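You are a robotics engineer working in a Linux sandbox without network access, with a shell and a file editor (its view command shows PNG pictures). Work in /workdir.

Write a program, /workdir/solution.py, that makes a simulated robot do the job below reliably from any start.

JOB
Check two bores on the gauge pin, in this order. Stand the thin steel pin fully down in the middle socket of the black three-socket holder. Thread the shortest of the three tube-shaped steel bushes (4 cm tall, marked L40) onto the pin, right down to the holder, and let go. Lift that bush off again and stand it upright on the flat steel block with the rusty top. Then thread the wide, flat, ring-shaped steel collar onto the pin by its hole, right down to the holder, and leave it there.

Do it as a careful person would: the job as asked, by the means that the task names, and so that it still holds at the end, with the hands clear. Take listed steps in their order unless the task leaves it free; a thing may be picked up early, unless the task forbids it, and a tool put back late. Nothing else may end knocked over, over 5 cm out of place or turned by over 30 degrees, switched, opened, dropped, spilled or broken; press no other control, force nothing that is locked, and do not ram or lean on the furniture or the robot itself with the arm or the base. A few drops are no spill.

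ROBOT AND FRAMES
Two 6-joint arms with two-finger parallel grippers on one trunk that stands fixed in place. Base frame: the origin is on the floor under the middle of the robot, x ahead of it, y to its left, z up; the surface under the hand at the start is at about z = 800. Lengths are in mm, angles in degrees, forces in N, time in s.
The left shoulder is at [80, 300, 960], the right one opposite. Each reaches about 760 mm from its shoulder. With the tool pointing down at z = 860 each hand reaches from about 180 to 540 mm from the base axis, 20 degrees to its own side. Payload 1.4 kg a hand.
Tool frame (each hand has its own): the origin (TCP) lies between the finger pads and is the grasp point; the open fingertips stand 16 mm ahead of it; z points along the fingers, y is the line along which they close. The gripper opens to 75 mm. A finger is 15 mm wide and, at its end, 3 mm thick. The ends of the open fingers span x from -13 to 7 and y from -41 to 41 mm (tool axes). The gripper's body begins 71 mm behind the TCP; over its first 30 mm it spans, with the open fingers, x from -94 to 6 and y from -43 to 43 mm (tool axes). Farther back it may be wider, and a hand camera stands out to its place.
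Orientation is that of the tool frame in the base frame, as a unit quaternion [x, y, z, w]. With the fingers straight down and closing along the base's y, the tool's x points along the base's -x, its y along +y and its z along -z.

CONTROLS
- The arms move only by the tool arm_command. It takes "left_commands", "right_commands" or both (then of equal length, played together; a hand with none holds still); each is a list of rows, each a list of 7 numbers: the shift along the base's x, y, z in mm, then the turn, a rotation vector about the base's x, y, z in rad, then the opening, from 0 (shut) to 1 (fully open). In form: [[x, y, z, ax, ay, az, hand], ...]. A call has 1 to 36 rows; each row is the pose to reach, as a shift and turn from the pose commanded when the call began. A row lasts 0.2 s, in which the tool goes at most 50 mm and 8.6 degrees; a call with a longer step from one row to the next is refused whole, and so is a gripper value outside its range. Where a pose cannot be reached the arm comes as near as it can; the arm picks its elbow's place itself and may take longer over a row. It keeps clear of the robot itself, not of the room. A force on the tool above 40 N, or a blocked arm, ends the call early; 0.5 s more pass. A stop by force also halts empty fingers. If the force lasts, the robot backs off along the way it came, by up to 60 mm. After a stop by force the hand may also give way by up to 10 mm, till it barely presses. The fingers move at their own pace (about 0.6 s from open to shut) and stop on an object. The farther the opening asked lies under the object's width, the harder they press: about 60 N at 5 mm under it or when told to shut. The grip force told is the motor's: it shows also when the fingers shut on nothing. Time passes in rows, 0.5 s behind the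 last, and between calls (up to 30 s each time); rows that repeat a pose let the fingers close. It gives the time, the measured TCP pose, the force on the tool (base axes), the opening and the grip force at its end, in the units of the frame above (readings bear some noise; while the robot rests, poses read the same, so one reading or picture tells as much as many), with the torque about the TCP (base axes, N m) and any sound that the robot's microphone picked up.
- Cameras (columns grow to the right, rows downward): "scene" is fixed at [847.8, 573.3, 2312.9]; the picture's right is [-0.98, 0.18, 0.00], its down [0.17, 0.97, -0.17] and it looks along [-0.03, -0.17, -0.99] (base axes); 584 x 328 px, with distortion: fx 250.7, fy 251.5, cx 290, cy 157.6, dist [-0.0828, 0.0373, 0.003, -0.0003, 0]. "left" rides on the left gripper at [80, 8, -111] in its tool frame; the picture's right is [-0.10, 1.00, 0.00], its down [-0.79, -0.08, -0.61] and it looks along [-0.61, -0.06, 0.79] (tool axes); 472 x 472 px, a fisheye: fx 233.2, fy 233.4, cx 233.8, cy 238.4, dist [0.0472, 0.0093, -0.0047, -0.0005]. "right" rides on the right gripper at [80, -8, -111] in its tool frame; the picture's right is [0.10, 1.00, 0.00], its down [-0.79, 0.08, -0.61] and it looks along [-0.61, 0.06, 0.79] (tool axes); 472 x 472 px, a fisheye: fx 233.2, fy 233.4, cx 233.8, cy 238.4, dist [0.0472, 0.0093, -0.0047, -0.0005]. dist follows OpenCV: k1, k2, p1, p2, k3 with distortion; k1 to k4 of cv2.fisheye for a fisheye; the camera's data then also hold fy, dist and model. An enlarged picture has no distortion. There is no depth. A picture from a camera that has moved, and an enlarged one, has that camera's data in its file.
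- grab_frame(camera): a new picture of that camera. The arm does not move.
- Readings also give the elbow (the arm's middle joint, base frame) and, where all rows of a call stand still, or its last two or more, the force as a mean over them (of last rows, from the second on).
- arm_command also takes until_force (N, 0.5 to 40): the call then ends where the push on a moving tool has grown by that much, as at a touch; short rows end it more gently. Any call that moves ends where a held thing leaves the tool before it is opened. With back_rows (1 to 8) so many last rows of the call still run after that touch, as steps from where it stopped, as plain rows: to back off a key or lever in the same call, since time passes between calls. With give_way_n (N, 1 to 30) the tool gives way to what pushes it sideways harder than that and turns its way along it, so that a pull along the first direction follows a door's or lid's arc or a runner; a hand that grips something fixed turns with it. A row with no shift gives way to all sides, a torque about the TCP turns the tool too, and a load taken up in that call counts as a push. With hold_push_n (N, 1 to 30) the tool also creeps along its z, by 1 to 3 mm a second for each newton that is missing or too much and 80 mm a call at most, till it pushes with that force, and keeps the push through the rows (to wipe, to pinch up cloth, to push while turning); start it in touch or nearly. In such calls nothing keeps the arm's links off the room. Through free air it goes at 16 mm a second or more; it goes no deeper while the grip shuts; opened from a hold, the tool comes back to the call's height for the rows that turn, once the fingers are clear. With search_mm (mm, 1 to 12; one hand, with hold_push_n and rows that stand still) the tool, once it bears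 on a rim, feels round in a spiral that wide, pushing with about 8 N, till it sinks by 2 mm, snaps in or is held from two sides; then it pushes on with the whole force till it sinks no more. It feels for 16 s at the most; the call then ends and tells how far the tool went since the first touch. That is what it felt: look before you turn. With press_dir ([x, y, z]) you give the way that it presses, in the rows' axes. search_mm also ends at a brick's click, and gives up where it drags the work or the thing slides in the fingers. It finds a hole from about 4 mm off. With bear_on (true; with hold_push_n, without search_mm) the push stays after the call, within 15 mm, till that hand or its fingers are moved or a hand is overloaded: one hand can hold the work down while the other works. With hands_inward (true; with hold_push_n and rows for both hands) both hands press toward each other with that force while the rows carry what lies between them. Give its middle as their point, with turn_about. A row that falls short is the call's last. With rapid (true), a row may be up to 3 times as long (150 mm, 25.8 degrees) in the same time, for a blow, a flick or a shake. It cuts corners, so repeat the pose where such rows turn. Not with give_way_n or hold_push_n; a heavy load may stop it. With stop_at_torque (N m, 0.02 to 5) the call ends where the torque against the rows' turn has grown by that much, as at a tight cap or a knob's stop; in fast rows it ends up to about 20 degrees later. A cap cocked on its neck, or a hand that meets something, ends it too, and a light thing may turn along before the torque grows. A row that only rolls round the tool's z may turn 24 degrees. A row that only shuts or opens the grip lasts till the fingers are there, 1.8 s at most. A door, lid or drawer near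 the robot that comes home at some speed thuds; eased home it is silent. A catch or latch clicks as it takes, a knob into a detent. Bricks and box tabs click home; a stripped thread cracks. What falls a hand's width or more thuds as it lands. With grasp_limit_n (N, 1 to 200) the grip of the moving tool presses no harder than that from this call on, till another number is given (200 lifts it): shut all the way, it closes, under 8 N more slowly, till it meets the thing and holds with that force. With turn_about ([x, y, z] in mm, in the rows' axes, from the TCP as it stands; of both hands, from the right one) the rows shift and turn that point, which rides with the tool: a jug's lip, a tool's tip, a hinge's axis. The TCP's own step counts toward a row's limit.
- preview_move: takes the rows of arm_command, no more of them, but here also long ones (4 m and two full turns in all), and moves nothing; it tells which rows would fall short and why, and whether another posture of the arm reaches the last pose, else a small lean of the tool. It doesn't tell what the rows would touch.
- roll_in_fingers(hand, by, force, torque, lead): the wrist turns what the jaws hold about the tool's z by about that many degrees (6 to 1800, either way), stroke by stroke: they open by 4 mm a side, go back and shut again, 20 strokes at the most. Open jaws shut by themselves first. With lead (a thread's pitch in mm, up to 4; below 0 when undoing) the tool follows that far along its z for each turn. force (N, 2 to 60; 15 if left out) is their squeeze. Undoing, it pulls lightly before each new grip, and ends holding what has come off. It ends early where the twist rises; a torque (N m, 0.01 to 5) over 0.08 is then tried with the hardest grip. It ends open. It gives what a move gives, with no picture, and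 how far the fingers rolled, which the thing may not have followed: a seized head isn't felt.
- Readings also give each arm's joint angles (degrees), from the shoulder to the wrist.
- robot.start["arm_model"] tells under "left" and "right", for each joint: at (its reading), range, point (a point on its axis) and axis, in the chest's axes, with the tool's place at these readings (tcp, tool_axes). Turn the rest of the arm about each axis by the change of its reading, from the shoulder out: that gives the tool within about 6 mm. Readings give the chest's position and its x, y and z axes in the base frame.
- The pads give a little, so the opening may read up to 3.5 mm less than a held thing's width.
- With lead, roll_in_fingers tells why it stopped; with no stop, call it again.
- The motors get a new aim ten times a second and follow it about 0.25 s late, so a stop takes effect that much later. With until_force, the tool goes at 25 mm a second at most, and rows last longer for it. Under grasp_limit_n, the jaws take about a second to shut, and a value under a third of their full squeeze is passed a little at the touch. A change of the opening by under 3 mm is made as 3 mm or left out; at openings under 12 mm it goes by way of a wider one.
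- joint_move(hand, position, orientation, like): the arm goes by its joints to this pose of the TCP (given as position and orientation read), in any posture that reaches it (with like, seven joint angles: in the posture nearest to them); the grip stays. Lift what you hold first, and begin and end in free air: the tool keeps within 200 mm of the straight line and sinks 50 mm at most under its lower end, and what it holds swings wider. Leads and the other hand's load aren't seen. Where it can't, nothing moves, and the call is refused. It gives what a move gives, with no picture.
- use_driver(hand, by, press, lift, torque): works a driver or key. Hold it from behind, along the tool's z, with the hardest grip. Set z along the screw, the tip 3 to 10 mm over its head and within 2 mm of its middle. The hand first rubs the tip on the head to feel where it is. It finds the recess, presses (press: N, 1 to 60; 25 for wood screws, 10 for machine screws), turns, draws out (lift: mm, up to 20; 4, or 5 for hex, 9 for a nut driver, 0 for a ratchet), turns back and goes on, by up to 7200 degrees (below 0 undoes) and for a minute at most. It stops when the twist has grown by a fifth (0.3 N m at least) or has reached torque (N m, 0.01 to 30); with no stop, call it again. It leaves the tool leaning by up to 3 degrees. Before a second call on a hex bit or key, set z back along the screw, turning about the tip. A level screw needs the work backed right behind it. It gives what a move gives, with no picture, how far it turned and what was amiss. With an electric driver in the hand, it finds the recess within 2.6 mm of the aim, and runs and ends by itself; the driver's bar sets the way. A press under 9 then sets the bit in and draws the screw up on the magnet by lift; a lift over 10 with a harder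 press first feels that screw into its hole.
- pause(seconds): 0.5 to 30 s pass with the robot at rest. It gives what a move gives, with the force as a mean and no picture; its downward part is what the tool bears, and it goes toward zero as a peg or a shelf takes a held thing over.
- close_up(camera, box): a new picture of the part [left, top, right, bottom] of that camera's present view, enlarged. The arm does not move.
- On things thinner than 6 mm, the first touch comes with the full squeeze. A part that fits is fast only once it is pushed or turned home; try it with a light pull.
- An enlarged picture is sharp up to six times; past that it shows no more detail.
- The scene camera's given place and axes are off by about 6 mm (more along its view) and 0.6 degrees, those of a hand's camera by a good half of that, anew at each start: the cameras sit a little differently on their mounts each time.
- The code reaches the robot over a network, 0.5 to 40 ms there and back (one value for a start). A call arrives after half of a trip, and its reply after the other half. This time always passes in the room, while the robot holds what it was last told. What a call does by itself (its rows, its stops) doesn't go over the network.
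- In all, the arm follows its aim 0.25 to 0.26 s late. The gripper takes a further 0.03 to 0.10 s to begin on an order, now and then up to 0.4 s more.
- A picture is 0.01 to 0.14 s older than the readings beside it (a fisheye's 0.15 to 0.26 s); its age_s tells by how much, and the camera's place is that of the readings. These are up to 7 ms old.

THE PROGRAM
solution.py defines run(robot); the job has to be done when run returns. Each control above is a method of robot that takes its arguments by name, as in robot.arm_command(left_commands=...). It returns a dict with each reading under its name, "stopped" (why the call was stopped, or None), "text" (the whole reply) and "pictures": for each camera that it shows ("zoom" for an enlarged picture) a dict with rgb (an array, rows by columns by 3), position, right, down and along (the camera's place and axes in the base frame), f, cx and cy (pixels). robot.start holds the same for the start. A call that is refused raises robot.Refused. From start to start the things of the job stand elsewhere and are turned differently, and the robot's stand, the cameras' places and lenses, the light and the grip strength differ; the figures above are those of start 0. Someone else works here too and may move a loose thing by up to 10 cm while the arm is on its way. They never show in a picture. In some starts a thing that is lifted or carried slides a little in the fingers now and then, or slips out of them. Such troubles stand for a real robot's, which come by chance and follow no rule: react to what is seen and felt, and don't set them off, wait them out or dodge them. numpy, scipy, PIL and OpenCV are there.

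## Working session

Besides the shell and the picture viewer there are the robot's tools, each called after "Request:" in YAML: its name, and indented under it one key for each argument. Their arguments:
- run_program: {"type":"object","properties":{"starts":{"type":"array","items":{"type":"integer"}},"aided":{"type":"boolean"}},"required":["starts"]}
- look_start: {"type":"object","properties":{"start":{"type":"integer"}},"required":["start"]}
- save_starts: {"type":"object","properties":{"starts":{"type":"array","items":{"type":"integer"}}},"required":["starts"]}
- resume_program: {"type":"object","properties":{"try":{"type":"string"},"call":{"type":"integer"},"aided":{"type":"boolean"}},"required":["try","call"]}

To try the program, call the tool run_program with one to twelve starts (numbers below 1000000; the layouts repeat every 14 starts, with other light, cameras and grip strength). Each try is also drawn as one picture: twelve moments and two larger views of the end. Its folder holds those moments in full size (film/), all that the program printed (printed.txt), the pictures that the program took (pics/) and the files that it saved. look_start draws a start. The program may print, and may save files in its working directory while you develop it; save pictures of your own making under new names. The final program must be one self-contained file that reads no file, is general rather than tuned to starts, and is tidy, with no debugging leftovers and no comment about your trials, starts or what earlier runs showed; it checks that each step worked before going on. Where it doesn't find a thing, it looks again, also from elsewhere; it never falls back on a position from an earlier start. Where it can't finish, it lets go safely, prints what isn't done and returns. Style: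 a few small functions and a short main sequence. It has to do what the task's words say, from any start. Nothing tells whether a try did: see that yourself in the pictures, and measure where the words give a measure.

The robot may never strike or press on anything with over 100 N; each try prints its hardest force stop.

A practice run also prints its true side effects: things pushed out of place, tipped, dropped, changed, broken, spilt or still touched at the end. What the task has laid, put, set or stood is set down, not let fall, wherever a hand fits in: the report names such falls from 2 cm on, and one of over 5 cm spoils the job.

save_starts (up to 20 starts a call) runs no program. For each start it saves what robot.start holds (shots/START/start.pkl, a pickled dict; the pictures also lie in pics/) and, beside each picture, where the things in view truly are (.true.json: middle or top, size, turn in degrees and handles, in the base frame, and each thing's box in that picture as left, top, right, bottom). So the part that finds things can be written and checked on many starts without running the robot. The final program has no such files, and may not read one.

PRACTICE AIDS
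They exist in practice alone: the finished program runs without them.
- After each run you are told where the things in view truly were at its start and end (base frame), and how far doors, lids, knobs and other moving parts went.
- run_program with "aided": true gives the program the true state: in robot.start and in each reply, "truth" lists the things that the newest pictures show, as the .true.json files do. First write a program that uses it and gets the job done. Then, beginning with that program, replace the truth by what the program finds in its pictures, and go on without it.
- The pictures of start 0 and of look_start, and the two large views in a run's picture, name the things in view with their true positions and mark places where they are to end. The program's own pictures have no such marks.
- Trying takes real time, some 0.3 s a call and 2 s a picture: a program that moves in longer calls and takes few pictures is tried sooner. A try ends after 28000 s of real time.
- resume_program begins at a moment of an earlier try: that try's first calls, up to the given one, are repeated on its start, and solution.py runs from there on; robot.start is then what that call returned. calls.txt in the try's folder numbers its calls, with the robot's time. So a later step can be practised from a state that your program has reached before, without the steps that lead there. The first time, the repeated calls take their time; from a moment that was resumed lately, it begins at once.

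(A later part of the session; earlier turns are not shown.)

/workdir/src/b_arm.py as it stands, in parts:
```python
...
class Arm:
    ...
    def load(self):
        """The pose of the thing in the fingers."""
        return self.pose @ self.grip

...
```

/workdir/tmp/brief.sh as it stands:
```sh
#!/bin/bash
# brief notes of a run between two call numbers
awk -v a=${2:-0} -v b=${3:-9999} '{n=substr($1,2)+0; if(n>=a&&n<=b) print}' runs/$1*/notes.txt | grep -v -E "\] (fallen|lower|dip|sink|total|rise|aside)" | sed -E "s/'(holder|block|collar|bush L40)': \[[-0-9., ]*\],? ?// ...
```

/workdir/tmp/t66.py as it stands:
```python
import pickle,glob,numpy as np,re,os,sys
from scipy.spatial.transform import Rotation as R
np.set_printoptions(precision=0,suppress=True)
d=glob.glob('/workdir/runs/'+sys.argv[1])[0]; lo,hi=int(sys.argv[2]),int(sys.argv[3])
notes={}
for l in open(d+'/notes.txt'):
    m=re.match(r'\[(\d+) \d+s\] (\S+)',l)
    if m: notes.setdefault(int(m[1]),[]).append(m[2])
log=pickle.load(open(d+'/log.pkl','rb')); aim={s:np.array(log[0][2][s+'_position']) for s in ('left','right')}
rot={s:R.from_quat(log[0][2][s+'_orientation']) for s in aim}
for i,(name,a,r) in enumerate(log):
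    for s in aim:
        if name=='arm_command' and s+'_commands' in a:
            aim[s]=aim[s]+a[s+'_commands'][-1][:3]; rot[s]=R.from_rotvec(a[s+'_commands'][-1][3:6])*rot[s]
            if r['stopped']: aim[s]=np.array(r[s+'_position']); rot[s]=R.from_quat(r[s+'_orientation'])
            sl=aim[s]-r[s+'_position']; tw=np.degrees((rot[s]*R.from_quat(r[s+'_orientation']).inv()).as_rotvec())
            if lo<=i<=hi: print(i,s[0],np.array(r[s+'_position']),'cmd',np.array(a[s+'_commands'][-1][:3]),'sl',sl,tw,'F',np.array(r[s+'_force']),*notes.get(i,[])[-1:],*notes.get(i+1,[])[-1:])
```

View /workdir/runs/040_start101/film.png

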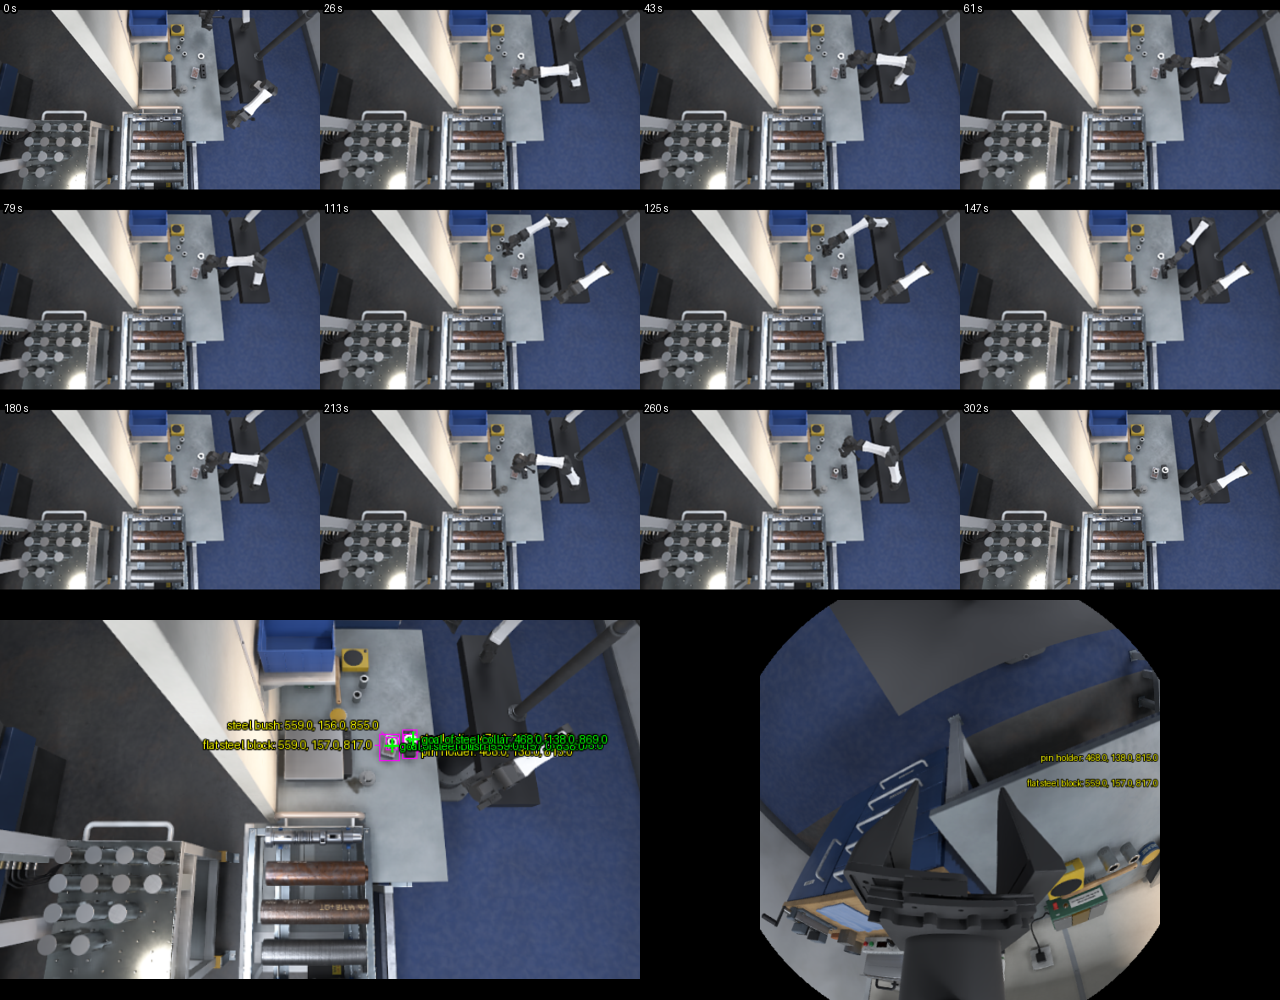

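Request:
run_program:
  starts: [112,113,114,115,116,117,118,119,120,121,123,124]

```text
start 112: the program ran to its end; ended at 315 s after 262 calls; force stops 0; side effects: none; picture: runs/041_start112/film.png
truly, at the start (base frame, mm): gauge pin middle [478.0, 142.0, 830.0], turned 94.0 degrees; middle pin socket top [430.0, 118.0, 806.0], turned -90.0 degrees; steel bush middle [485.0, 2.0, 820.0], turned -141.0 degrees; front middle pallet nest top [1473.0, 865.0, 820.0], turned -90.0 degrees; flat steel block middle [573.0, 157.0, 817.0], turned 96.0 degrees; steel collar middle [339.0, -143.0, 811.0], turned 75.0 degrees; pin holder middle [430.0, 118.0, 815.0], turned -90.0 degrees; flanged stub middle [615.0, 288.0, 822.0], turned -90.0 degrees; steel bush middle [615.0, -187.0, 830.0], turned -84.0 degrees; field meter middle [650.0, -317.0, 821.0], turned -90.0 degrees; steel bush middle [650.0, -107.0, 825.0], turned -92.0 degrees; wire brush middle [740.0, -202.0, 820.0], turned -88.0 degrees; tare key middle [703.0, 106.0, 850.0], slid to -0.0 (shut 0.0, open 2.0); demagnetiser switch middle [789.0, -344.0, 836.0], turned to -22.0 degrees (shut -22.0, open 22.0); height gauge middle [590.0, -670.0, 1047.0], turned -90.0 degrees; gauge probe middle [565.0, -670.0, 1055.0], slid to 0.0 (shut 0.0, open 105.0)
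truly, at the end (base frame, mm): gauge pin middle [422.0, 123.0, 836.0], turned 79.0 degrees; middle pin socket top [422.0, 122.0, 806.0], turned -90.0 degrees; steel bush middle [573.0, 158.0, 855.0], turned -121.0 degrees; front middle pallet nest top [1473.0, 865.0, 820.0], turned -90.0 degrees; flat steel block middle [573.0, 157.0, 817.0], turned 96.0 degrees; steel collar middle [423.0, 122.0, 841.0], turned 59.0 degrees; pin holder middle [422.0, 122.0, 815.0], turned -90.0 degrees; gauge zero button middle [531.0, -652.0, 1093.0], slid to -0.0 (shut 0.0, open 4.0); flanged stub middle [615.0, 288.0, 822.0], turned -90.0 degrees; gauge on button middle [531.0, -688.0, 1093.0], slid to -0.0 (shut 0.0, open 4.0); gauge probe middle [565.0, -670.0, 1055.0], slid to 0.0 (shut 0.0, open 105.0)
truly, parts that move: tare key slides from 0 (shut) to 2 (open) mm: -0 at the start, -0 to -0 on the way, -0 at the end; demagnetiser switch turns from -22 (shut) to 22 (open) degrees: -22 at the start, -22 to -22 on the way, -22 at the end; gauge probe slides from 0 (shut) to 105 (open) mm: 0 at the start, 0 to 0 on the way, 0 at the end; field meter on key slides from 0 (shut) to 2 (open) mm: -0 at the start, -0 to -0 on the way, -0 at the end; gauge zero button slides from 0 (shut) to 4 (open) mm: -0 at the start, -0 to -0 on the way, -0 at the end; gauge on button slides from 0 (shut) to 4 (open) mm: -0 at the start, -0 to -0 on the way, -0 at the end
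Done.
798 262

start 113: the program ran to its end; ended at 545 s after 376 calls; force stops 0; side effects: none; picture: runs/041_start113/film.png
truly, at the start (base frame, mm): gauge pin middle [526.0, 228.0, 830.0], turned 148.0 degrees; middle pin socket top [380.0, 128.0, 806.0], turned -90.0 degrees; steel bush middle [458.0, -21.0, 820.0], turned -90.0 degrees; front middle pallet nest top [1423.0, 865.0, 820.0], turned -90.0 degrees; flat steel block middle [545.0, 38.0, 817.0], turned 102.0 degrees; steel collar middle [430.0, -97.0, 811.0], turned -124.0 degrees; field meter on key middle [549.0, -345.0, 841.0], slid to -0.0 (shut 0.0, open 2.0); flanged stub middle [565.0, 298.0, 822.0], turned -90.0 degrees; pin holder middle [380.0, 128.0, 815.0], turned -90.0 degrees; field meter middle [600.0, -307.0, 821.0], turned -90.0 degrees; steel bush middle [565.0, -177.0, 830.0], turned -84.0 degrees; steel bush middle [600.0, -97.0, 825.0], turned -92.0 degrees; wire brush middle [690.0, -192.0, 820.0], turned -88.0 degrees; tare key middle [653.0, 116.0, 850.0], slid to -0.0 (shut 0.0, open 2.0); demagnetiser switch middle [739.0, -344.0, 836.0], turned to -22.0 degrees (shut -22.0, open 22.0); height gauge middle [540.0, -670.0, 1047.0], turned -90.0 degrees
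truly, at the end (base frame, mm): gauge pin middle [366.0, 131.0, 836.0], turned 124.0 degrees; middle pin socket top [366.0, 131.0, 806.0], turned -90.0 degrees; steel bush middle [544.0, 40.0, 855.0], turned 90.0 degrees; front middle pallet nest top [1423.0, 865.0, 820.0], turned -90.0 degrees; flat steel block middle [545.0, 38.0, 817.0], turned 102.0 degrees; steel collar middle [365.0, 129.0, 841.0], turned -73.0 degrees; pin holder middle [366.0, 131.0, 815.0], turned -90.0 degrees; field meter on key middle [549.0, -345.0, 841.0], slid to -0.0 (shut 0.0, open 2.0); flanged stub middle [565.0, 298.0, 822.0], turned -90.0 degrees; gauge zero button middle [481.0, -652.0, 1093.0], slid to -0.0 (shut 0.0, open 4.0); gauge probe middle [515.0, -670.0, 1055.0], slid to 0.0 (shut 0.0, open 105.0); field meter middle [600.0, -307.0, 821.0], turned -90.0 degrees; gauge on button middle [481.0, -688.0, 1093.0], slid to -0.0 (shut 0.0, open 4.0); height gauge middle [540.0, -670.0, 1047.0], turned -90.0 degrees; steel bush middle [565.0, -177.0, 830.0], turned -84.0 degrees; gauge lever middle [460.0, -724.0, 1157.0], turned to 0.0 degrees (shut 0.0, open 70.0)
truly, parts that move: field meter on key slides from 0 (shut) to 2 (open) mm: -0 at the start, -0 to -0 on the way, -0 at the end; tare key slides from 0 (shut) to 2 (open) mm: -0 at the start, -0 to -0 on the way, -0 at the end; demagnetiser switch turns from -22 (shut) to 22 (open) degrees: -22 at the start, -22 to -22 on the way, -22 at the end; gauge probe slides from 0 (shut) to 105 (open) mm: 0 at the start, 0 to 0 on the way, 0 at the end; gauge lever turns from 0 (shut) to 70 (open) degrees: 0 at the start, 0 to 0 on the way, 0 at the end; gauge zero button slides from 0 (shut) to 4 (open) mm: -0 at the start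, -0 to -0 on the way, -0 at the end; gauge on button slides from 0 (shut) to 4 (open) mm: -0 at the start, -0 to -0 on the way, -0 at the end
Trouble: the right arm was stopped: stopped in row 11 (right hand): the held thing left the tool; the commanded pose is now the measured one
Trouble: the left arm was stopped: stopped in row 17 (left hand): the held thing left the tool; the commanded pose is now the measured one
Trouble: the right arm was stopped: stopped in row 6 (right hand): the held thing left the tool; the commanded pose is now the measured one
Done.
1221 376

start 114: the program ran to its end; ended at 302 s after 236 calls; force stops 0; side effects: none; picture: runs/041_start114/film.png
truly, at the start (base frame, mm): gauge pin middle [447.0, 123.0, 830.0], turned -3.0 degrees; middle pin socket top [380.0, 11.0, 806.0], turned -90.0 degrees; steel bush middle [545.0, -68.0, 820.0], turned -77.0 degrees; front middle pallet nest top [1423.0, 815.0, 820.0], turned -90.0 degrees; flat steel block middle [485.0, 27.0, 817.0], turned -74.0 degrees; steel collar middle [395.0, -267.0, 811.0], turned -177.0 degrees; steel bush middle [565.0, -294.0, 830.0], turned -84.0 degrees; flanged stub middle [565.0, 181.0, 822.0], turned -90.0 degrees; steel bush middle [600.0, -214.0, 825.0], turned -92.0 degrees; field meter middle [600.0, -424.0, 821.0], turned -90.0 degrees; wire brush middle [690.0, -309.0, 820.0], turned -88.0 degrees; pin holder middle [380.0, 11.0, 815.0], turned -90.0 degrees; grease tin middle [690.0, -114.0, 817.0], turned -90.0 degrees; demagnetiser switch middle [739.0, -394.0, 836.0], turned to -22.0 degrees (shut -22.0, open 22.0); tare key middle [653.0, -1.0, 850.0], slid to -0.0 (shut 0.0, open 2.0); height gauge middle [540.0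, -720.0, 1047.0], turned -90.0 degrees
truly, at the end (base frame, mm): gauge pin middle [366.0, 24.0, 836.0], turned -25.0 degrees; middle pin socket top [366.0, 24.0, 806.0], turned -92.0 degrees; steel bush middle [486.0, 28.0, 855.0], turned -50.0 degrees; front middle pallet nest top [1423.0, 815.0, 820.0], turned -90.0 degrees; flat steel block middle [485.0, 27.0, 817.0], turned -74.0 degrees; steel collar middle [365.0, 23.0, 841.0], turned -110.0 degrees; field meter on key middle [549.0, -462.0, 841.0], slid to -0.0 (shut 0.0, open 2.0); steel bush middle [565.0, -294.0, 830.0], turned -84.0 degrees; field meter middle [600.0, -424.0, 821.0], turned -90.0 degrees; gauge zero button middle [481.0, -702.0, 1093.0], slid to -0.0 (shut 0.0, open 4.0); steel bush middle [600.0, -214.0, 825.0], turned -92.0 degrees; flanged stub middle [565.0, 181.0, 822.0], turned -90.0 degrees; pin holder middle [366.0, 24.0, 815.0], turned -92.0 degrees; gauge probe middle [515.0, -720.0, 1055.0], slid to 0.0 (shut 0.0, open 105.0); gauge on button middle [481.0, -738.0, 1093.0], slid to -0.0 (shut 0.0, open 4.0)
truly, parts that move: demagnetiser switch turns from -22 (shut) to 22 (open) degrees: -22 at the start, -22 to -22 on the way, -22 at the end; tare key slides from 0 (shut) to 2 (open) mm: -0 at the start, -0 to -0 on the way, -0 at the end; field meter on key slides from 0 (shut) to 2 (open) mm: -0 at the start, -0 to -0 on the way, -0 at the end; gauge zero button slides from 0 (shut) to 4 (open) mm: -0 at the start, -0 to -0 on the way, -0 at the end; gauge probe slides from 0 (shut) to 105 (open) mm: 0 at the start, 0 to 0 on the way, 0 at the end; gauge on button slides from 0 (shut) to 4 (open) mm: -0 at the start, -0 to -0 on the way, -0 at the end
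Done.
754 236

start 115: the program ran to its end; ended at 539 s after 345 calls; force stops 0; side effects: none; picture: runs/041_start115/film.png
truly, at the start (base frame, mm): gauge pin middle [572.0, 290.0, 830.0], turned -88.0 degrees; middle pin socket top [480.0, 133.0, 806.0], turned -90.0 degrees; steel bush middle [645.0, -31.0, 820.0], turned -84.0 degrees; front middle pallet nest top [1523.0, 865.0, 820.0], turned -90.0 degrees; flat steel block middle [559.0, 157.0, 817.0], turned 73.0 degrees; steel collar middle [488.0, -17.0, 811.0], turned -76.0 degrees; field meter on key middle [649.0, -340.0, 841.0], slid to -0.0 (shut 0.0, open 2.0); steel bush middle [665.0, -172.0, 830.0], turned -84.0 degrees; field meter middle [700.0, -302.0, 821.0], turned -90.0 degrees; steel bush middle [700.0, -92.0, 825.0], turned -92.0 degrees; wire brush middle [790.0, -187.0, 820.0], turned -88.0 degrees; pin holder middle [480.0, 133.0, 815.0], turned -90.0 degrees; demagnetiser switch middle [839.0, -344.0, 836.0], turned to -22.0 degrees (shut -22.0, open 22.0)
truly, at the end (base frame, mm): gauge pin middle [472.0, 138.0, 836.0], turned -108.0 degrees; middle pin socket top [472.0, 138.0, 806.0], turned -89.0 degrees; steel bush middle [578.0, -237.0, 820.0], turned -30.0 degrees; front middle pallet nest top [1523.0, 865.0, 820.0], turned -90.0 degrees; flat steel block middle [559.0, 157.0, 817.0], turned 73.0 degrees; steel collar middle [488.0, -17.0, 811.0], turned -76.0 degrees; pin holder middle [472.0, 138.0, 815.0], turned -89.0 degrees
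truly, parts that move: field meter on key slides from 0 (shut) to 2 (open) mm: -0 at the start, -0 to -0 on the way, -0 at the end; demagnetiser switch turns from -22 (shut) to 22 (open) degrees: -22 at the start, -22 to -22 on the way, -22 at the end; tare key slides from 0 (shut) to 2 (open) mm: -0 at the start, -0 to -0 on the way, -0 at the end; top drawer slides from 0 (shut) to 400 (open) mm: 0 at the start, 0 to 0 on the way, 0 at the end; second drawer slides from 0 (shut) to 400 (open) mm: 0 at the start, 0 to 0 on the way, 0 at the end
Trouble: the right arm was stopped: stopped in row 10 (right hand): the held thing left the tool; the commanded pose is now the measured one
Trouble: the bush L40 is not where it seemed to be
Trouble: the holder is not where it seemed to be
Trouble: the holder is not where it seemed to be
Trouble: the holder is not where it seemed to be
Trouble: the holder is not where it seemed to be
Trouble: the holder is not where it seemed to be
Trouble: the rows must be a list of 1 to 36 entries
Trouble: the rows must be a list of 1 to 36 entries
Trouble: the rows must be a list of 1 to 36 entries
Not done: thread the L40 bush onto the pin; stand that bush on the block; thread the collar onto the pin
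1273 342

start 116: the program ran to its end; ended at 300 s after 242 calls; force stops 0; side effects: none; picture: runs/041_start116/film.png
truly, at the start (base frame, mm): gauge pin middle [390.0, 141.0, 830.0], turned 141.0 degrees; middle pin socket top [358.0, 20.0, 806.0], turned -90.0 degrees; steel bush middle [410.0, -190.0, 820.0], turned 115.0 degrees; front middle pallet nest top [1473.0, 865.0, 820.0], turned -90.0 degrees; flat steel block middle [540.0, 28.0, 817.0], turned 112.0 degrees; steel collar middle [362.0, -95.0, 811.0], turned 103.0 degrees; steel bush middle [543.0, -285.0, 830.0], turned -84.0 degrees; flanged stub middle [543.0, 190.0, 822.0], turned -90.0 degrees; field meter on key middle [527.0, -453.0, 841.0], slid to -0.0 (shut 0.0, open 2.0); steel bush middle [578.0, -205.0, 825.0], turned -92.0 degrees; field meter middle [578.0, -415.0, 821.0], turned -90.0 degrees; wire brush middle [668.0, -300.0, 820.0], turned -88.0 degrees; pin holder middle [358.0, 20.0, 815.0], turned -90.0 degrees; grease tin middle [668.0, -105.0, 817.0], turned -90.0 degrees; tare key middle [631.0, 8.0, 850.0], slid to -0.0 (shut 0.0, open 2.0); demagnetiser switch middle [789.0, -344.0, 836.0], turned to -22.0 degrees (shut -22.0, open 22.0)
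truly, at the end (base frame, mm): gauge pin middle [345.0, 24.0, 836.0], turned 123.0 degrees; middle pin socket top [345.0, 24.0, 806.0], turned -90.0 degrees; steel bush middle [539.0, 29.0, 855.0], turned 135.0 degrees; front middle pallet nest top [1473.0, 865.0, 820.0], turned -90.0 degrees; flat steel block middle [540.0, 28.0, 817.0], turned 112.0 degrees; steel collar middle [347.0, 24.0, 841.0], turned 72.0 degrees; field meter on key middle [527.0, -453.0, 841.0], slid to -0.0 (shut 0.0, open 2.0); steel bush middle [543.0, -285.0, 830.0], turned -84.0 degrees; field meter middle [578.0, -415.0, 821.0], turned -90.0 degrees; flanged stub middle [543.0, 190.0, 822.0], turned -90.0 degrees; gauge zero button middle [531.0, -652.0, 1093.0], slid to -0.0 (shut 0.0, open 4.0); pin holder middle [345.0, 24.0, 815.0], turned -90.0 degrees; steel bush middle [578.0, -205.0, 825.0], turned -92.0 degrees; gauge on button middle [531.0, -688.0, 1093.0], slid to -0.0 (shut 0.0, open 4.0); gauge probe middle [565.0, -670.0, 1055.0], slid to 0.0 (shut 0.0, open 105.0)
truly, parts that move: field meter on key slides from 0 (shut) to 2 (open) mm: -0 at the start, -0 to -0 on the way, -0 at the end; tare key slides from 0 (shut) to 2 (open) mm: -0 at the start, -0 to -0 on the way, -0 at the end; demagnetiser switch turns from -22 (shut) to 22 (open) degrees: -22 at the start, -22 to -22 on the way, -22 at the end; gauge probe slides from 0 (shut) to 105 (open) mm: 0 at the start, 0 to 0 on the way, 0 at the end; gauge zero button slides from 0 (shut) to 4 (open) mm: -0 at the start, -0 to -0 on the way, -0 at the end; gauge on button slides from 0 (shut) to 4 (open) mm: -0 at the start, -0 to -0 on the way, -0 at the end
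Done.
773 242

start 117: the program ran to its end; ended at 362 s after 280 calls; force stops 0; side effects: none; picture: runs/041_start117/film.png
truly, at the start (base frame, mm): gauge pin middle [471.0, 229.0, 830.0], turned 108.0 degrees; middle pin socket top [380.0, 46.0, 806.0], turned -90.0 degrees; steel bush middle [456.0, -27.0, 820.0], turned 50.0 degrees; front middle pallet nest top [1423.0, 815.0, 820.0], turned -90.0 degrees; flat steel block middle [483.0, 77.0, 817.0], turned -44.0 degrees; steel collar middle [404.0, -105.0, 811.0], turned 5.0 degrees; steel bush middle [565.0, -259.0, 830.0], turned -84.0 degrees; flanged stub middle [565.0, 216.0, 822.0], turned -90.0 degrees; field meter middle [600.0, -389.0, 821.0], turned -90.0 degrees; steel bush middle [600.0, -179.0, 825.0], turned -92.0 degrees; pin holder middle [380.0, 46.0, 815.0], turned -90.0 degrees; wire brush middle [690.0, -274.0, 820.0], turned -88.0 degrees; demagnetiser switch middle [739.0, -394.0, 836.0], turned to -22.0 degrees (shut -22.0, open 22.0); tare key middle [653.0, 34.0, 850.0], slid to -0.0 (shut 0.0, open 2.0); grease tin middle [690.0, -79.0, 817.0], turned -90.0 degrees; parts scale middle [783.0, 106.0, 834.0], turned -90.0 degrees
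truly, at the end (base frame, mm): gauge pin middle [366.0, 55.0, 836.0], turned 83.0 degrees; middle pin socket top [366.0, 55.0, 806.0], turned -90.0 degrees; steel bush middle [485.0, 76.0, 855.0], turned 71.0 degrees; front middle pallet nest top [1423.0, 815.0, 820.0], turned -90.0 degrees; flat steel block middle [483.0, 77.0, 817.0], turned -44.0 degrees; steel collar middle [366.0, 55.0, 841.0], turned 54.0 degrees; field meter on key middle [549.0, -427.0, 841.0], slid to -0.0 (shut 0.0, open 2.0); steel bush middle [565.0, -259.0, 830.0], turned -84.0 degrees; pin holder middle [366.0, 55.0, 815.0], turned -90.0 degrees; field meter middle [600.0, -389.0, 821.0], turned -90.0 degrees; flanged stub middle [565.0, 216.0, 822.0], turned -90.0 degrees; gauge zero button middle [481.0, -702.0, 1093.0], slid to -0.0 (shut 0.0, open 4.0); gauge probe middle [515.0, -720.0, 1055.0], slid to 0.0 (shut 0.0, open 105.0); gauge on button middle [481.0, -738.0, 1093.0], slid to -0.0 (shut 0.0, open 4.0)
truly, parts that move: demagnetiser switch turns from -22 (shut) to 22 (open) degrees: -22 at the start, -22 to -22 on the way, -22 at the end; tare key slides from 0 (shut) to 2 (open) mm: -0 at the start, -0 to -0 on the way, -0 at the end; gauge probe slides from 0 (shut) to 105 (open) mm: 0 at the start, 0 to 0 on the way, 0 at the end; field meter on key slides from 0 (shut) to 2 (open) mm: -0 at the start, -0 to -0 on the way, -0 at the end; gauge zero button slides from 0 (shut) to 4 (open) mm: -0 at the start, -0 to -0 on the way, -0 at the end; gauge on button slides from 0 (shut) to 4 (open) mm: -0 at the start, -0 to -0 on the way, -0 at the end
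Trouble: lost sight of the bush L40
Done.
899 280

start 118: the program ran to its end; ended at 301 s after 237 calls; force stops 0; side effects: none; picture: runs/041_start118/film.png
truly, at the start (base frame, mm): gauge pin middle [555.0, 208.0, 830.0], turned -8.0 degrees; middle pin socket top [430.0, 85.0, 806.0], turned -90.0 degrees; steel bush middle [597.0, -36.0, 820.0], turned 66.0 degrees; front middle pallet nest top [1473.0, 815.0, 820.0], turned -90.0 degrees; flat steel block middle [522.0, 128.0, 817.0], turned -23.0 degrees; steel collar middle [462.0, -99.0, 811.0], turned 79.0 degrees; field meter on key middle [599.0, -388.0, 841.0], slid to -0.0 (shut 0.0, open 2.0); pin holder middle [430.0, 85.0, 815.0], turned -90.0 degrees; steel bush middle [615.0, -220.0, 830.0], turned -84.0 degrees; flanged stub middle [615.0, 255.0, 822.0], turned -90.0 degrees; field meter middle [650.0, -350.0, 821.0], turned -90.0 degrees; steel bush middle [650.0, -140.0, 825.0], turned -92.0 degrees; wire brush middle [740.0, -235.0, 820.0], turned -88.0 degrees; tare key middle [703.0, 73.0, 850.0], slid to -0.0 (shut 0.0, open 2.0); demagnetiser switch middle [789.0, -394.0, 836.0], turned to -22.0 degrees (shut -22.0, open 22.0); grease tin middle [740.0, -40.0, 817.0], turned -90.0 degrees
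truly, at the end (base frame, mm): gauge pin middle [421.0, 91.0, 836.0], turned -27.0 degrees; middle pin socket top [421.0, 91.0, 806.0], turned -91.0 degrees; steel bush middle [524.0, 127.0, 855.0], turned 79.0 degrees; front middle pallet nest top [1473.0, 815.0, 820.0], turned -90.0 degrees; flat steel block middle [522.0, 128.0, 817.0], turned -23.0 degrees; steel collar middle [423.0, 94.0, 841.0], turned 120.0 degrees; field meter on key middle [599.0, -388.0, 841.0], slid to -0.0 (shut 0.0, open 2.0); pin holder middle [421.0, 91.0, 815.0], turned -91.0 degrees; flanged stub middle [615.0, 255.0, 822.0], turned -90.0 degrees; steel bush middle [615.0, -220.0, 830.0], turned -84.0 degrees
truly, parts that move: field meter on key slides from 0 (shut) to 2 (open) mm: -0 at the start, -0 to -0 on the way, -0 at the end; tare key slides from 0 (shut) to 2 (open) mm: -0 at the start, -0 to -0 on the way, -0 at the end; demagnetiser switch turns from -22 (shut) to 22 (open) degrees: -22 at the start, -22 to -22 on the way, -22 at the end
Done.
751 237

start 119: the program ran to its end; ended at 599 s after 359 calls; force stops 0; side effects: bush tipped; picture: runs/041_start119/film.png
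truly, at the start (base frame, mm): gauge pin middle [555.0, 142.0, 830.0], turned 12.0 degrees; middle pin socket top [430.0, 45.0, 806.0], turned -90.0 degrees; steel bush middle [584.0, -115.0, 820.0], turned -169.0 degrees; front middle pallet nest top [1473.0, 865.0, 820.0], turned -90.0 degrees; flat steel block middle [562.0, -17.0, 817.0], turned 91.0 degrees; steel collar middle [403.0, -188.0, 811.0], turned 89.0 degrees; steel bush middle [615.0, -260.0, 830.0], turned -84.0 degrees; field meter on key middle [599.0, -428.0, 841.0], slid to -0.0 (shut 0.0, open 2.0); flanged stub middle [615.0, 215.0, 822.0], turned -90.0 degrees; pin holder middle [430.0, 45.0, 815.0], turned -90.0 degrees; field meter middle [650.0, -390.0, 821.0], turned -90.0 degrees; steel bush middle [650.0, -180.0, 825.0], turned -92.0 degrees; wire brush middle [740.0, -275.0, 820.0], turned -88.0 degrees; demagnetiser switch middle [789.0, -344.0, 836.0], turned to -22.0 degrees (shut -22.0, open 22.0); tare key middle [703.0, 33.0, 850.0], slid to -0.0 (shut 0.0, open 2.0); grease tin middle [740.0, -80.0, 817.0], turned -90.0 degrees
truly, at the end (base frame, mm): gauge pin middle [425.0, 49.0, 836.0], turned -5.0 degrees; middle pin socket top [424.0, 49.0, 806.0], turned -90.0 degrees; steel bush middle [566.0, -95.0, 828.0], turned -179.0 degrees; front middle pallet nest top [1473.0, 865.0, 820.0], turned -90.0 degrees; flat steel block middle [562.0, -17.0, 817.0], turned 91.0 degrees; steel collar middle [403.0, -188.0, 811.0], turned 89.0 degrees; field meter on key middle [599.0, -428.0, 841.0], slid to -0.0 (shut 0.0, open 2.0); gauge zero button middle [531.0, -652.0, 1093.0], slid to -0.0 (shut 0.0, open 4.0); pin holder middle [424.0, 49.0, 815.0], turned -90.0 degrees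; steel bush middle [615.0, -260.0, 830.0], turned -84.0 degrees; gauge on button middle [531.0, -688.0, 1093.0], slid to -0.0 (shut 0.0, open 4.0); field meter middle [650.0, -390.0, 821.0], turned -90.0 degrees; gauge probe middle [565.0, -670.0, 1055.0], slid to 0.0 (shut 0.0, open 105.0); flanged stub middle [615.0, 215.0, 822.0], turned -90.0 degrees
truly, parts that move: field meter on key slides from 0 (shut) to 2 (open) mm: -0 at the start, -0 to -0 on the way, -0 at the end; demagnetiser switch turns from -22 (shut) to 22 (open) degrees: -22 at the start, -22 to -22 on the way, -22 at the end; tare key slides from 0 (shut) to 2 (open) mm: -0 at the start, -0 to -0 on the way, -0 at the end; gauge probe slides from 0 (shut) to 105 (open) mm: 0 at the start, 0 to 0 on the way, 0 at the end; gauge zero button slides from 0 (shut) to 4 (open) mm: -0 at the start, -0 to -0 on the way, -0 at the end; gauge on button slides from 0 (shut) to 4 (open) mm: -0 at the start, -0 to -0 on the way, -0 at the end
Trouble: the right arm was stopped: stopped in row 9 (right hand): the held thing left the tool; the commanded pose is now the measured one
Trouble: the right arm was stopped: stopped in row 11 (right hand): the held thing left the tool; the commanded pose is now the measured one
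Trouble: the rows must be a list of 1 to 36 entries
Trouble: the rows must be a list of 1 to 36 entries
Trouble: the rows must be a list of 1 to 36 entries
Trouble: the rows must be a list of 1 to 36 entries
Trouble: the rows must be a list of 1 to 36 entries
Trouble: the rows must be a list of 1 to 36 entries
Trouble: the rows must be a list of 1 to 36 entries
Trouble: the bush L40 is not where it seemed to be
Trouble: the rows must be a list of 1 to 36 entries
Not done: thread the L40 bush onto the pin; stand that bush on the block; thread the collar onto the pin
1206 351

start 120: the program ran to its end; ended at 293 s after 247 calls; force stops 0; side effects: none; picture: runs/041_start120/film.png
truly, at the start (base frame, mm): gauge pin middle [557.0, 298.0, 830.0], turned 126.0 degrees; middle pin socket top [480.0, 122.0, 806.0], turned -90.0 degrees; steel bush middle [551.0, 18.0, 820.0], turned -105.0 degrees; front middle pallet nest top [1523.0, 865.0, 820.0], turned -90.0 degrees; flat steel block middle [621.0, 142.0, 817.0], turned -100.0 degrees; steel collar middle [444.0, -54.0, 811.0], turned 82.0 degrees; field meter on key middle [649.0, -351.0, 841.0], slid to -0.0 (shut 0.0, open 2.0); steel bush middle [665.0, -183.0, 830.0], turned -84.0 degrees; field meter middle [700.0, -313.0, 821.0], turned -90.0 degrees; steel bush middle [700.0, -103.0, 825.0], turned -92.0 degrees; wire brush middle [790.0, -198.0, 820.0], turned -88.0 degrees; pin holder middle [480.0, 122.0, 815.0], turned -90.0 degrees; demagnetiser switch middle [839.0, -344.0, 836.0], turned to -22.0 degrees (shut -22.0, open 22.0)
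truly, at the end (base frame, mm): gauge pin middle [471.0, 128.0, 836.0], turned 103.0 degrees; middle pin socket top [472.0, 127.0, 806.0], turned -90.0 degrees; steel bush middle [621.0, 142.0, 855.0], turned -96.0 degrees; front middle pallet nest top [1523.0, 865.0, 820.0], turned -90.0 degrees; flat steel block middle [621.0, 142.0, 817.0], turned -100.0 degrees; steel collar middle [472.0, 126.0, 841.0], turned 52.0 degrees; pin holder middle [472.0, 127.0, 815.0], turned -90.0 degrees; field meter on key middle [649.0, -351.0, 841.0], slid to -0.0 (shut 0.0, open 2.0)
truly, parts that move: field meter on key slides from 0 (shut) to 2 (open) mm: -0 at the start, -0 to -0 on the way, -0 at the end; demagnetiser switch turns from -22 (shut) to 22 (open) degrees: -22 at the start, -22 to -22 on the way, -22 at the end; tare key slides from 0 (shut) to 2 (open) mm: -0 at the start, -0 to -0 on the way, -0 at the end
Done.
758 247

start 121: the program ran to its end; ended at 344 s after 254 calls; force stops 0; side effects: none; picture: runs/041_start121/film.png
truly, at the start (base frame, mm): gauge pin middle [453.0, 156.0, 830.0], turned -3.0 degrees; middle pin socket top [419.0, 70.0, 806.0], turned -90.0 degrees; steel bush middle [516.0, -88.0, 820.0], turned 50.0 degrees; front middle pallet nest top [1523.0, 915.0, 820.0], turned -90.0 degrees; flat steel block middle [569.0, 71.0, 817.0], turned 85.0 degrees; steel collar middle [429.0, -204.0, 811.0], turned -91.0 degrees; field meter on key middle [588.0, -403.0, 841.0], slid to -0.0 (shut 0.0, open 2.0); steel bush middle [604.0, -235.0, 830.0], turned -84.0 degrees; flanged stub middle [604.0, 240.0, 822.0], turned -90.0 degrees; pin holder middle [419.0, 70.0, 815.0], turned -90.0 degrees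; field meter middle [639.0, -365.0, 821.0], turned -90.0 degrees; steel bush middle [639.0, -155.0, 825.0], turned -92.0 degrees; wire brush middle [729.0, -250.0, 820.0], turned -88.0 degrees; tare key middle [692.0, 58.0, 850.0], slid to -0.0 (shut 0.0, open 2.0); height gauge middle [640.0, -620.0, 1047.0], turned -90.0 degrees; grease tin middle [729.0, -55.0, 817.0], turned -90.0 degrees
truly, at the end (base frame, mm): gauge pin middle [410.0, 75.0, 836.0], turned -46.0 degrees; middle pin socket top [410.0, 75.0, 806.0], turned -91.0 degrees; steel bush middle [570.0, 72.0, 855.0], turned 68.0 degrees; front middle pallet nest top [1523.0, 915.0, 820.0], turned -90.0 degrees; flat steel block middle [569.0, 71.0, 817.0], turned 85.0 degrees; steel collar middle [411.0, 75.0, 841.0], turned -29.0 degrees; field meter on key middle [588.0, -403.0, 841.0], slid to -0.0 (shut 0.0, open 2.0); pin holder middle [410.0, 75.0, 815.0], turned -91.0 degrees; steel bush middle [604.0, -235.0, 830.0], turned -84.0 degrees; flanged stub middle [604.0, 240.0, 822.0], turned -90.0 degrees; field meter middle [639.0, -365.0, 821.0], turned -90.0 degrees
truly, parts that move: field meter on key slides from 0 (shut) to 2 (open) mm: -0 at the start, -0 to -0 on the way, -0 at the end; tare key slides from 0 (shut) to 2 (open) mm: -0 at the start, -0 to -0 on the way, -0 at the end; gauge probe slides from 0 (shut) to 105 (open) mm: 0 at the start, 0 to 0 on the way, 0 at the end; demagnetiser switch turns from -22 (shut) to 22 (open) degrees: -22 at the start, -22 to -22 on the way, -22 at the end
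Trouble: lost sight of the pin
Done.
845 254

start 123: the program ran to its end; ended at 338 s after 254 calls; force stops 0; side effects: none; picture: runs/041_start123/film.png
truly, at the start (base frame, mm): gauge pin middle [448.0, 149.0, 830.0], turned -108.0 degrees; middle pin socket top [430.0, -34.0, 806.0], turned -90.0 degrees; steel bush middle [489.0, -189.0, 820.0], turned -4.0 degrees; front middle pallet nest top [1473.0, 865.0, 820.0], turned -90.0 degrees; flat steel block middle [543.0, -38.0, 817.0], turned 44.0 degrees; steel collar middle [376.0, -192.0, 811.0], turned -73.0 degrees; steel bush middle [615.0, -339.0, 830.0], turned -84.0 degrees; steel bush middle [650.0, -259.0, 825.0], turned -92.0 degrees; pin holder middle [430.0, -34.0, 815.0], turned -90.0 degrees; flanged stub middle [615.0, 136.0, 822.0], turned -90.0 degrees; field meter on key middle [599.0, -507.0, 841.0], slid to -0.0 (shut 0.0, open 2.0); field meter middle [650.0, -469.0, 821.0], turned -90.0 degrees; wire brush middle [740.0, -354.0, 820.0], turned -88.0 degrees; grease tin middle [740.0, -159.0, 817.0], turned -90.0 degrees; demagnetiser switch middle [789.0, -344.0, 836.0], turned to -22.0 degrees (shut -22.0, open 22.0); tare key middle [703.0, -46.0, 850.0], slid to -0.0 (shut 0.0, open 2.0)
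truly, at the end (base frame, mm): gauge pin middle [416.0, -18.0, 836.0], turned -131.0 degrees; middle pin socket top [416.0, -19.0, 806.0], turned -89.0 degrees; steel bush middle [544.0, -37.0, 855.0], turned 35.0 degrees; front middle pallet nest top [1473.0, 865.0, 820.0], turned -90.0 degrees; flat steel block middle [543.0, -38.0, 817.0], turned 43.0 degrees; steel collar middle [416.0, -20.0, 841.0], turned -7.0 degrees; steel bush middle [615.0, -339.0, 830.0], turned -84.0 degrees; gauge on button middle [531.0, -688.0, 1093.0], slid to -0.0 (shut 0.0, open 4.0); gauge probe middle [565.0, -670.0, 1055.0], slid to 0.0 (shut 0.0, open 105.0); field meter middle [650.0, -469.0, 821.0], turned -90.0 degrees
truly, parts that move: field meter on key slides from 0 (shut) to 2 (open) mm: -0 at the start, -0 to -0 on the way, -0 at the end; demagnetiser switch turns from -22 (shut) to 22 (open) degrees: -22 at the start, -22 to -22 on the way, -22 at the end; tare key slides from 0 (shut) to 2 (open) mm: -0 at the start, -0 to -0 on the way, -0 at the end; gauge probe slides from 0 (shut) to 105 (open) mm: 0 at the start, 0 to 0 on the way, 0 at the end; gauge on button slides from 0 (shut) to 4 (open) mm: -0 at the start, -0 to -0 on the way, -0 at the end
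Trouble: lost sight of the collar
Done.
882 254

start 124: the program ran to its end; ended at 288 s after 242 calls; force stops 0; side effects: none; picture: runs/041_start124/film.png
truly, at the start (base frame, mm): gauge pin middle [489.0, 211.0, 830.0], turned 60.0 degrees; middle pin socket top [426.0, 70.0, 806.0], turned -90.0 degrees; steel bush middle [522.0, -75.0, 820.0], turned 162.0 degrees; front middle pallet nest top [1523.0, 915.0, 820.0], turned -90.0 degrees; flat steel block middle [528.0, 111.0, 817.0], turned -104.0 degrees; steel collar middle [404.0, -151.0, 811.0], turned -111.0 degrees; steel bush middle [611.0, -235.0, 830.0], turned -84.0 degrees; flanged stub middle [611.0, 240.0, 822.0], turned -90.0 degrees; pin holder middle [426.0, 70.0, 815.0], turned -90.0 degrees; field meter middle [646.0, -365.0, 821.0], turned -90.0 degrees; steel bush middle [646.0, -155.0, 825.0], turned -92.0 degrees; wire brush middle [736.0, -250.0, 820.0], turned -88.0 degrees; tare key middle [699.0, 58.0, 850.0], slid to -0.0 (shut 0.0, open 2.0); height gauge middle [640.0, -620.0, 1047.0], turned -90.0 degrees; grease tin middle [736.0, -55.0, 817.0], turned -90.0 degrees; gauge probe middle [615.0, -620.0, 1055.0], slid to 0.0 (shut 0.0, open 105.0)
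truly, at the end (base frame, mm): gauge pin middle [413.0, 79.0, 836.0], turned 49.0 degrees; middle pin socket top [413.0, 79.0, 806.0], turned -88.0 degrees; steel bush middle [528.0, 110.0, 855.0], turned -171.0 degrees; front middle pallet nest top [1523.0, 915.0, 820.0], turned -90.0 degrees; flat steel block middle [528.0, 111.0, 817.0], turned -104.0 degrees; steel collar middle [411.0, 79.0, 841.0], turned -60.0 degrees; pin holder middle [413.0, 79.0, 815.0], turned -88.0 degrees; steel bush middle [611.0, -235.0, 830.0], turned -84.0 degrees; field meter middle [646.0, -365.0, 821.0], turned -90.0 degrees; flanged stub middle [611.0, 240.0, 822.0], turned -90.0 degrees
truly, parts that move: tare key slides from 0 (shut) to 2 (open) mm: -0 at the start, -0 to -0 on the way, -0 at the end; gauge probe slides from 0 (shut) to 105 (open) mm: 0 at the start, 0 to 0 on the way, 0 at the end; demagnetiser switch turns from -22 (shut) to 22 (open) degrees: -22 at the start, -22 to -22 on the way, -22 at the end; field meter on key slides from 0 (shut) to 2 (open) mm: -0 at the start, -0 to -0 on the way, -0 at the end
Done.
784 242
```

```bash
cd /workdir; bash tmp/brief.sh 041_start115 85 400 | grep -v -E "\] (look|grasp|lengths|width|wider)" | cut -c1-135 | head -90
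```

```text
[88 92s] survey {}
[88 92s] plan bush L40 right 7.29 pitch 45.00 [470. 126. 830.] False
[91 110s] spot bush L40 0.68 d[ 7.4 19.4 1.2] r[-1.7 -1.3 -1.8]
[104 126s] TROUBLE the right arm was stopped: stopped in row 10 (right hand): the held thing left the tool
[122 140s] survey {}
[125 157s] round right 0 40 4.00 0.76 [15.09 1.86] d[ 6.1 22.1 1. ] r[-1.5 -1.1 -1.2]
[127 164s] plan bush L40 right 5.03 pitch 45.00 [470. 126. 830.] False
[130 171s] spot bush L40 0.45 d[22.6 6.9 47. ] r[ 0.7 -3.2 0.1]
[130 171s] TROUBLE the bush L40 is not where it seemed to be
[147 185s] survey {}
[150 204s] round right 0 50 5.00 0.70 [16.09 2.03] d[ 5.5 20.5 2.2] r[-1.9 -1.4 -0. ]
[152 210s] plan bush L40 right 23.90 pitch 55.00 [470. 126. 830.] False
[155 218s] spot bush L40 0.74 d[ 5.6 16.4 2.4] r[-2.2 -0.9 8.2]
[169 234s] grip 0.53 d[0.3 0.4 4.5] r[ 0.3 -1.9 0.1]
[172 237s] spot holder 0.00 d[0. 0. 0.] r[0. 0. 0.]
[172 237s] TROUBLE the holder is not where it seemed to be
[175 240s] overdrive 0.83 [-193.96 181.78 53.8 ] [ 4.16 -5.18 24.33]
[178 243s] overdrive 0.14 [-33.65 32.5 26.75] [ 0.63 -0.78 4.2 ]
[188 245s] survey {}
[189 245s] grip 0.53 d[ 0. 0. -0.2] r[-0.1 0.7 3.5]
[189 245s] overdrive 0.91 [-361.36 -281.92 72.54] [ 7.98 51.66 -46.36]
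[192 259s] spot holder 0.00 d[0. 0. 0.] r[0. 0. 0.]
[192 259s] TROUBLE the holder is not where it seemed to be
[195 262s] overdrive 0.83 [-245.14 131.39 23.8 ] [ 3.43 4.75 20.64]
[198 265s] overdrive 0.09 [-41.11 22.62 21.1 ] [0.57 0.79 3.43]
[208 267s] survey {}
[209 267s] grip 0.52 d[-0.1 -0.1 -0.3] r[ -0.6 0.1 -12. ]
[209 267s] overdrive 0.91 [-370.88 -288.29 68.14] [ 8.38 53.11 -46.7 ]
[212 280s] spot holder 0.00 d[0. 0. 0.] r[0. 0. 0.]
[212 280s] TROUBLE the holder is not where it seemed to be
[215 284s] overdrive 0.84 [-246.71 132.72 23. ] [ 3.89 4.04 20.82]
[218 287s] overdrive 0.08 [-41. 22.49 20.17] [0.61 0.55 3.28]
[228 288s] survey {}
[231 302s] survey {}
[234 313s] survey {}
[237 323s] survey {}
[240 333s] survey {}
[241 333s] grip 0.54 d[0.1 0. 0.1] r[ 0.1 -0.3 -0.4]
[241 333s] overdrive 0.91 [-372.04 -286.75 66.72] [ 8.32 53.02 -46.79]
[244 343s] spot holder 0.34 d[-2.5 -0.5 3.2] r[-0.9 2.2 -3.2]
[244 343s] TROUBLE the holder is not where it seemed to be
[248 349s] overdrive 0.77 [ 39.95 200.93 21.39] [4. 4.02 9.96]
[251 358s] overdrive 0.77 [ 41.14 198.36 29.29] [3.99 2.99 9.46]
[261 363s] survey {}
[264 377s] survey {}
[267 387s] survey {}
[268 387s] grip 0.82 d[ 0.1 -0.2 -0.4] r[ 3.4 -1.2 3.2]
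[268 387s] overdrive 0.76 [ 31.79 194.96 2.16] [12.01 -0.66 1.3 ]
[271 402s] spot holder 0.71 d[-11. 50.2 31.1] r[-2. 14.9 3. ]
[271 402s] TROUBLE the holder is not where it seemed to be
[274 407s] overdrive 0.84 [ 94.84 283.4 8.98] [ 4.51 -1.61 17.98]
[277 417s] overdrive 0.84 [ 97.28 275.46 17.83] [ 4.78 -3.04 17.22]
[287 422s] survey {}
[290 434s] survey {}
[293 447s] survey {}
[296 458s] survey {}
[299 467s] survey {}
[300 467s] grip 0.53 d[ -6.2 0.4 -16.5] r[ 7.7 -11.8 12.1]
[300 467s] overdrive 0.84 [ 87.59 277.36 -3.74] [13.13 -8.12 7.39]
[300 467s] TROUBLE the rows must be a list of 1 to 36 entries
[304 480s] overdrive 0.84 [ 86.89 278.66 -3.84] [13.27 -8.05 7.64]
[306 485s] grip 0.81 d[0.5 0.4 2.4] r[ 1.2 -3.2 4.1]
[306 485s] overdrive 0.80 [ 68.79 229.77 6.88] [10.46 -6.19 6.83]
[306 485s] TROUBLE the rows must be a list of 1 to 36 entries
[309 488s] overdrive 0.80 [ 68.99 229.67 6.38] [10.46 -6.19 6.83]
[311 489s] grip 0.84 d[ 0.8 -2. -2.1] r[-2.6 -2.8 1.6]
[311 489s] overdrive 0.16 [18.43 52.34 -2.15] [ 3.2 -0.87 1.51]
[311 489s] TROUBLE the rows must be a list of 1 to 36 entries
[316 497s] overdrive 0.17 [18.53 52.74 -2.95] [ 3.45 -0.84 1.48]
[317 498s] overdrive 0.12 [15.75 50.27 -1.56] [ 3.78 -0.65 1.32]
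[320 505s] grip 0.81 d[10.9 0.5 -5.2] r[ 1.2 -16.7 -7.5]
[320 505s] overdrive 0.73 [ 88.01 146.76 -1.68] [ 5.15 -5.86 11.19]
[322 509s] overdrive 0.81 [128.06 199.17 0.61] [ 7.79 0.44 20.16]
[323 511s] overdrive 0.81 [129.11 198.48 8.39] [ 8.38 -0.19 19.92]
[324 512s] overdrive 0.81 [129.3 198.43 9.99] [ 8.37 -0.39 19.92]
[325 513s] overdrive 0.81 [129.32 198.4 10.2 ] [ 8.38 -0.43 19.92]
[326 514s] overdrive 0.81 [129.43 198. 10.14] [ 8.38 -0.44 19.92]
[327 516s] overdrive 0.81 [128.58 198.26 5.56] [ 8.27 0.14 19.82]
[328 518s] overdrive 0.81 [126.76 198.29 -2.12] [ 7.98 1.02 19.79]
[329 519s] overdrive 0.81 [126.52 198.27 -4.41] [ 7.96 1.2 19.79]
[330 520s] overdrive 0.81 [126.38 198.28 -4.86] [ 7.95 1.23 19.79]
[331 521s] overdrive 0.81 [126.36 198.29 -4.95] [ 7.95 1.24 19.8 ]
[332 522s] overdrive 0.81 [126.36 198.29 -4.96] [ 7.95 1.24 19.8 ]
[333 523s] overdrive 0.81 [126.36 198.29 -4.87] [ 7.95 1.24 19.8 ]
[334 524s] overdrive 0.81 [126.36 198.29 -4.95] [ 7.95 1.24 19.8 ]
[335 524s] overdrive 0.81 [126.36 198.29 -4.96] [ 7.95 1.24 19.8 ]
[336 526s] overdrive 0.81 [126.26 198.29 -4.97] [ 7.95 1.24 19.8 ]
[337 526s] overdrive 0.81 [126.24 198.3 -4.97] [ 7.95 1.24 19.8 ]
[338 527s] overdrive 0.91 [126.24 198.3 -4.97] [ 7.92 1.37 19.79]
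[339 529s] overdrive 0.91 [124.06 194.59 -2.94] [ 7.72 1.19 19.21]
```

```bash
cd /workdir && python tmp/t66.py 041_start115 153 192 | sed -E 's/\. / /g; s/\.\]/]/g; s/ +/ /g'; python - <<'E'
import pickle,glob
log=pickle.load(open('/workdir/runs/041_start115/log.pkl','rb'))
for i in (168,170,175):
    n,a,r=log[i]; print(i,n,len(a.get('right_commands',[])),[l for l in r['text'].split('\n') if 'right' in l and ('joint' in l or 'reach' in l)])
E
```

```text
153 r [689 -46 932] cmd [457 352 -34] sl [ 0 3 -1] [-1 -0 0] F [-14 -8 -2]
156 r [692 -24 872] cmd [ 3 24 -61] sl [ 0 5 -3] [-0 -0 1] F [-6 -3 2]
157 r [691 -21 867] cmd [-0 2 -1] sl [1 4 2] [-0 -0 1] F [-9 -3 0]
158 r [693 -20 872] cmd [ 1 -1 5] sl [0 3 1] [-0 -0 0] F [-1 0 1]
159 r [692 -21 869] cmd [-1 -2 -1] sl [0 2 3] [-0 -0 -0] F [3 1 0] look
161 r [693 -21 849] cmd [ 1 -1 -28] sl [ 0 1 -4] [-0 -0 -0] F [9 4 2]
162 r [690 -22 837] cmd [-0 -1 -7] sl [3 1 0] [-0 -0 -0] F [-10 -5 2]
163 r [694 -23 842] cmd [2 0 5] sl [ 1 1 -0] [ 0 -0 -0] F [4 2 0]
164 r [694 -22 841] cmd [-1 0 -0] sl [ 0 1 -0] [ 0 -0 0] F [-2 -1 0] grasp
167 r [693 -22 838] cmd [0 0 0] sl [1 1 4] [ 0 -0 0] F [-2 -2 -0] width
168 r [682 -27 909] cmd [ 0 0 99] sl [12 6 31] [ 2 -4 0] F [-3 -2 -1] grip
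170 r [681 -28 909] cmd [-207 175 23] sl [-194 182 54] [ 4 -5 24] F [-1 -2 -2]
174 l [230 399 960] cmd [0 0 0] sl [1 1 0] [-0 1 0] F [-1 -1 0] overdrive
176 r [682 -29 910] cmd [ 161 -151 -26] sl [-34 33 27] [ 1 -1 4] F [-1 -0 -2]
177 l [230 399 959] cmd [0 1 0] sl [1 2 1] [ 0 0 -0] F [ 2 -1 0] overdrive
179 r [682 -30 910] cmd [-328 -315 46] sl [-361 -282 73] [ 8 52 -46] F [-1 1 -1]
190 r [683 -30 911] cmd [117 414 -48] sl [-245 131 24] [ 3 5 21] F [-1 0 -2]
168 arm_command 11 ['right_joint angles: [24.5, 73.8, 0.0, 16.5, 38.2, 93.3, -0.6]', 'right hand out of reach, approached as far as the arm can: row 10 (row 10: the arm is stretched; short by 6.0 mm and 0.0 degrees)', "right joints allow a turn about the tool's z of: [120.0, -120.0]"]
170 arm_command 12 ['right_joint angles: [24.5, 73.9, 0.0, 16.0, 38.8, 93.3, -0.6]', 'right hand out of reach, approached as far as the arm can: row 1 (row 1: the arm is stretched; short by 19.0 mm and 0.0 degrees)', "right joints allow a turn about the tool's z of: [120.0, -120.0]"]
175 pause 0 ['right_joint angles: [24.5, 73.9, 0.0, 15.9, 38.8, 93.3, -0.6]']
```

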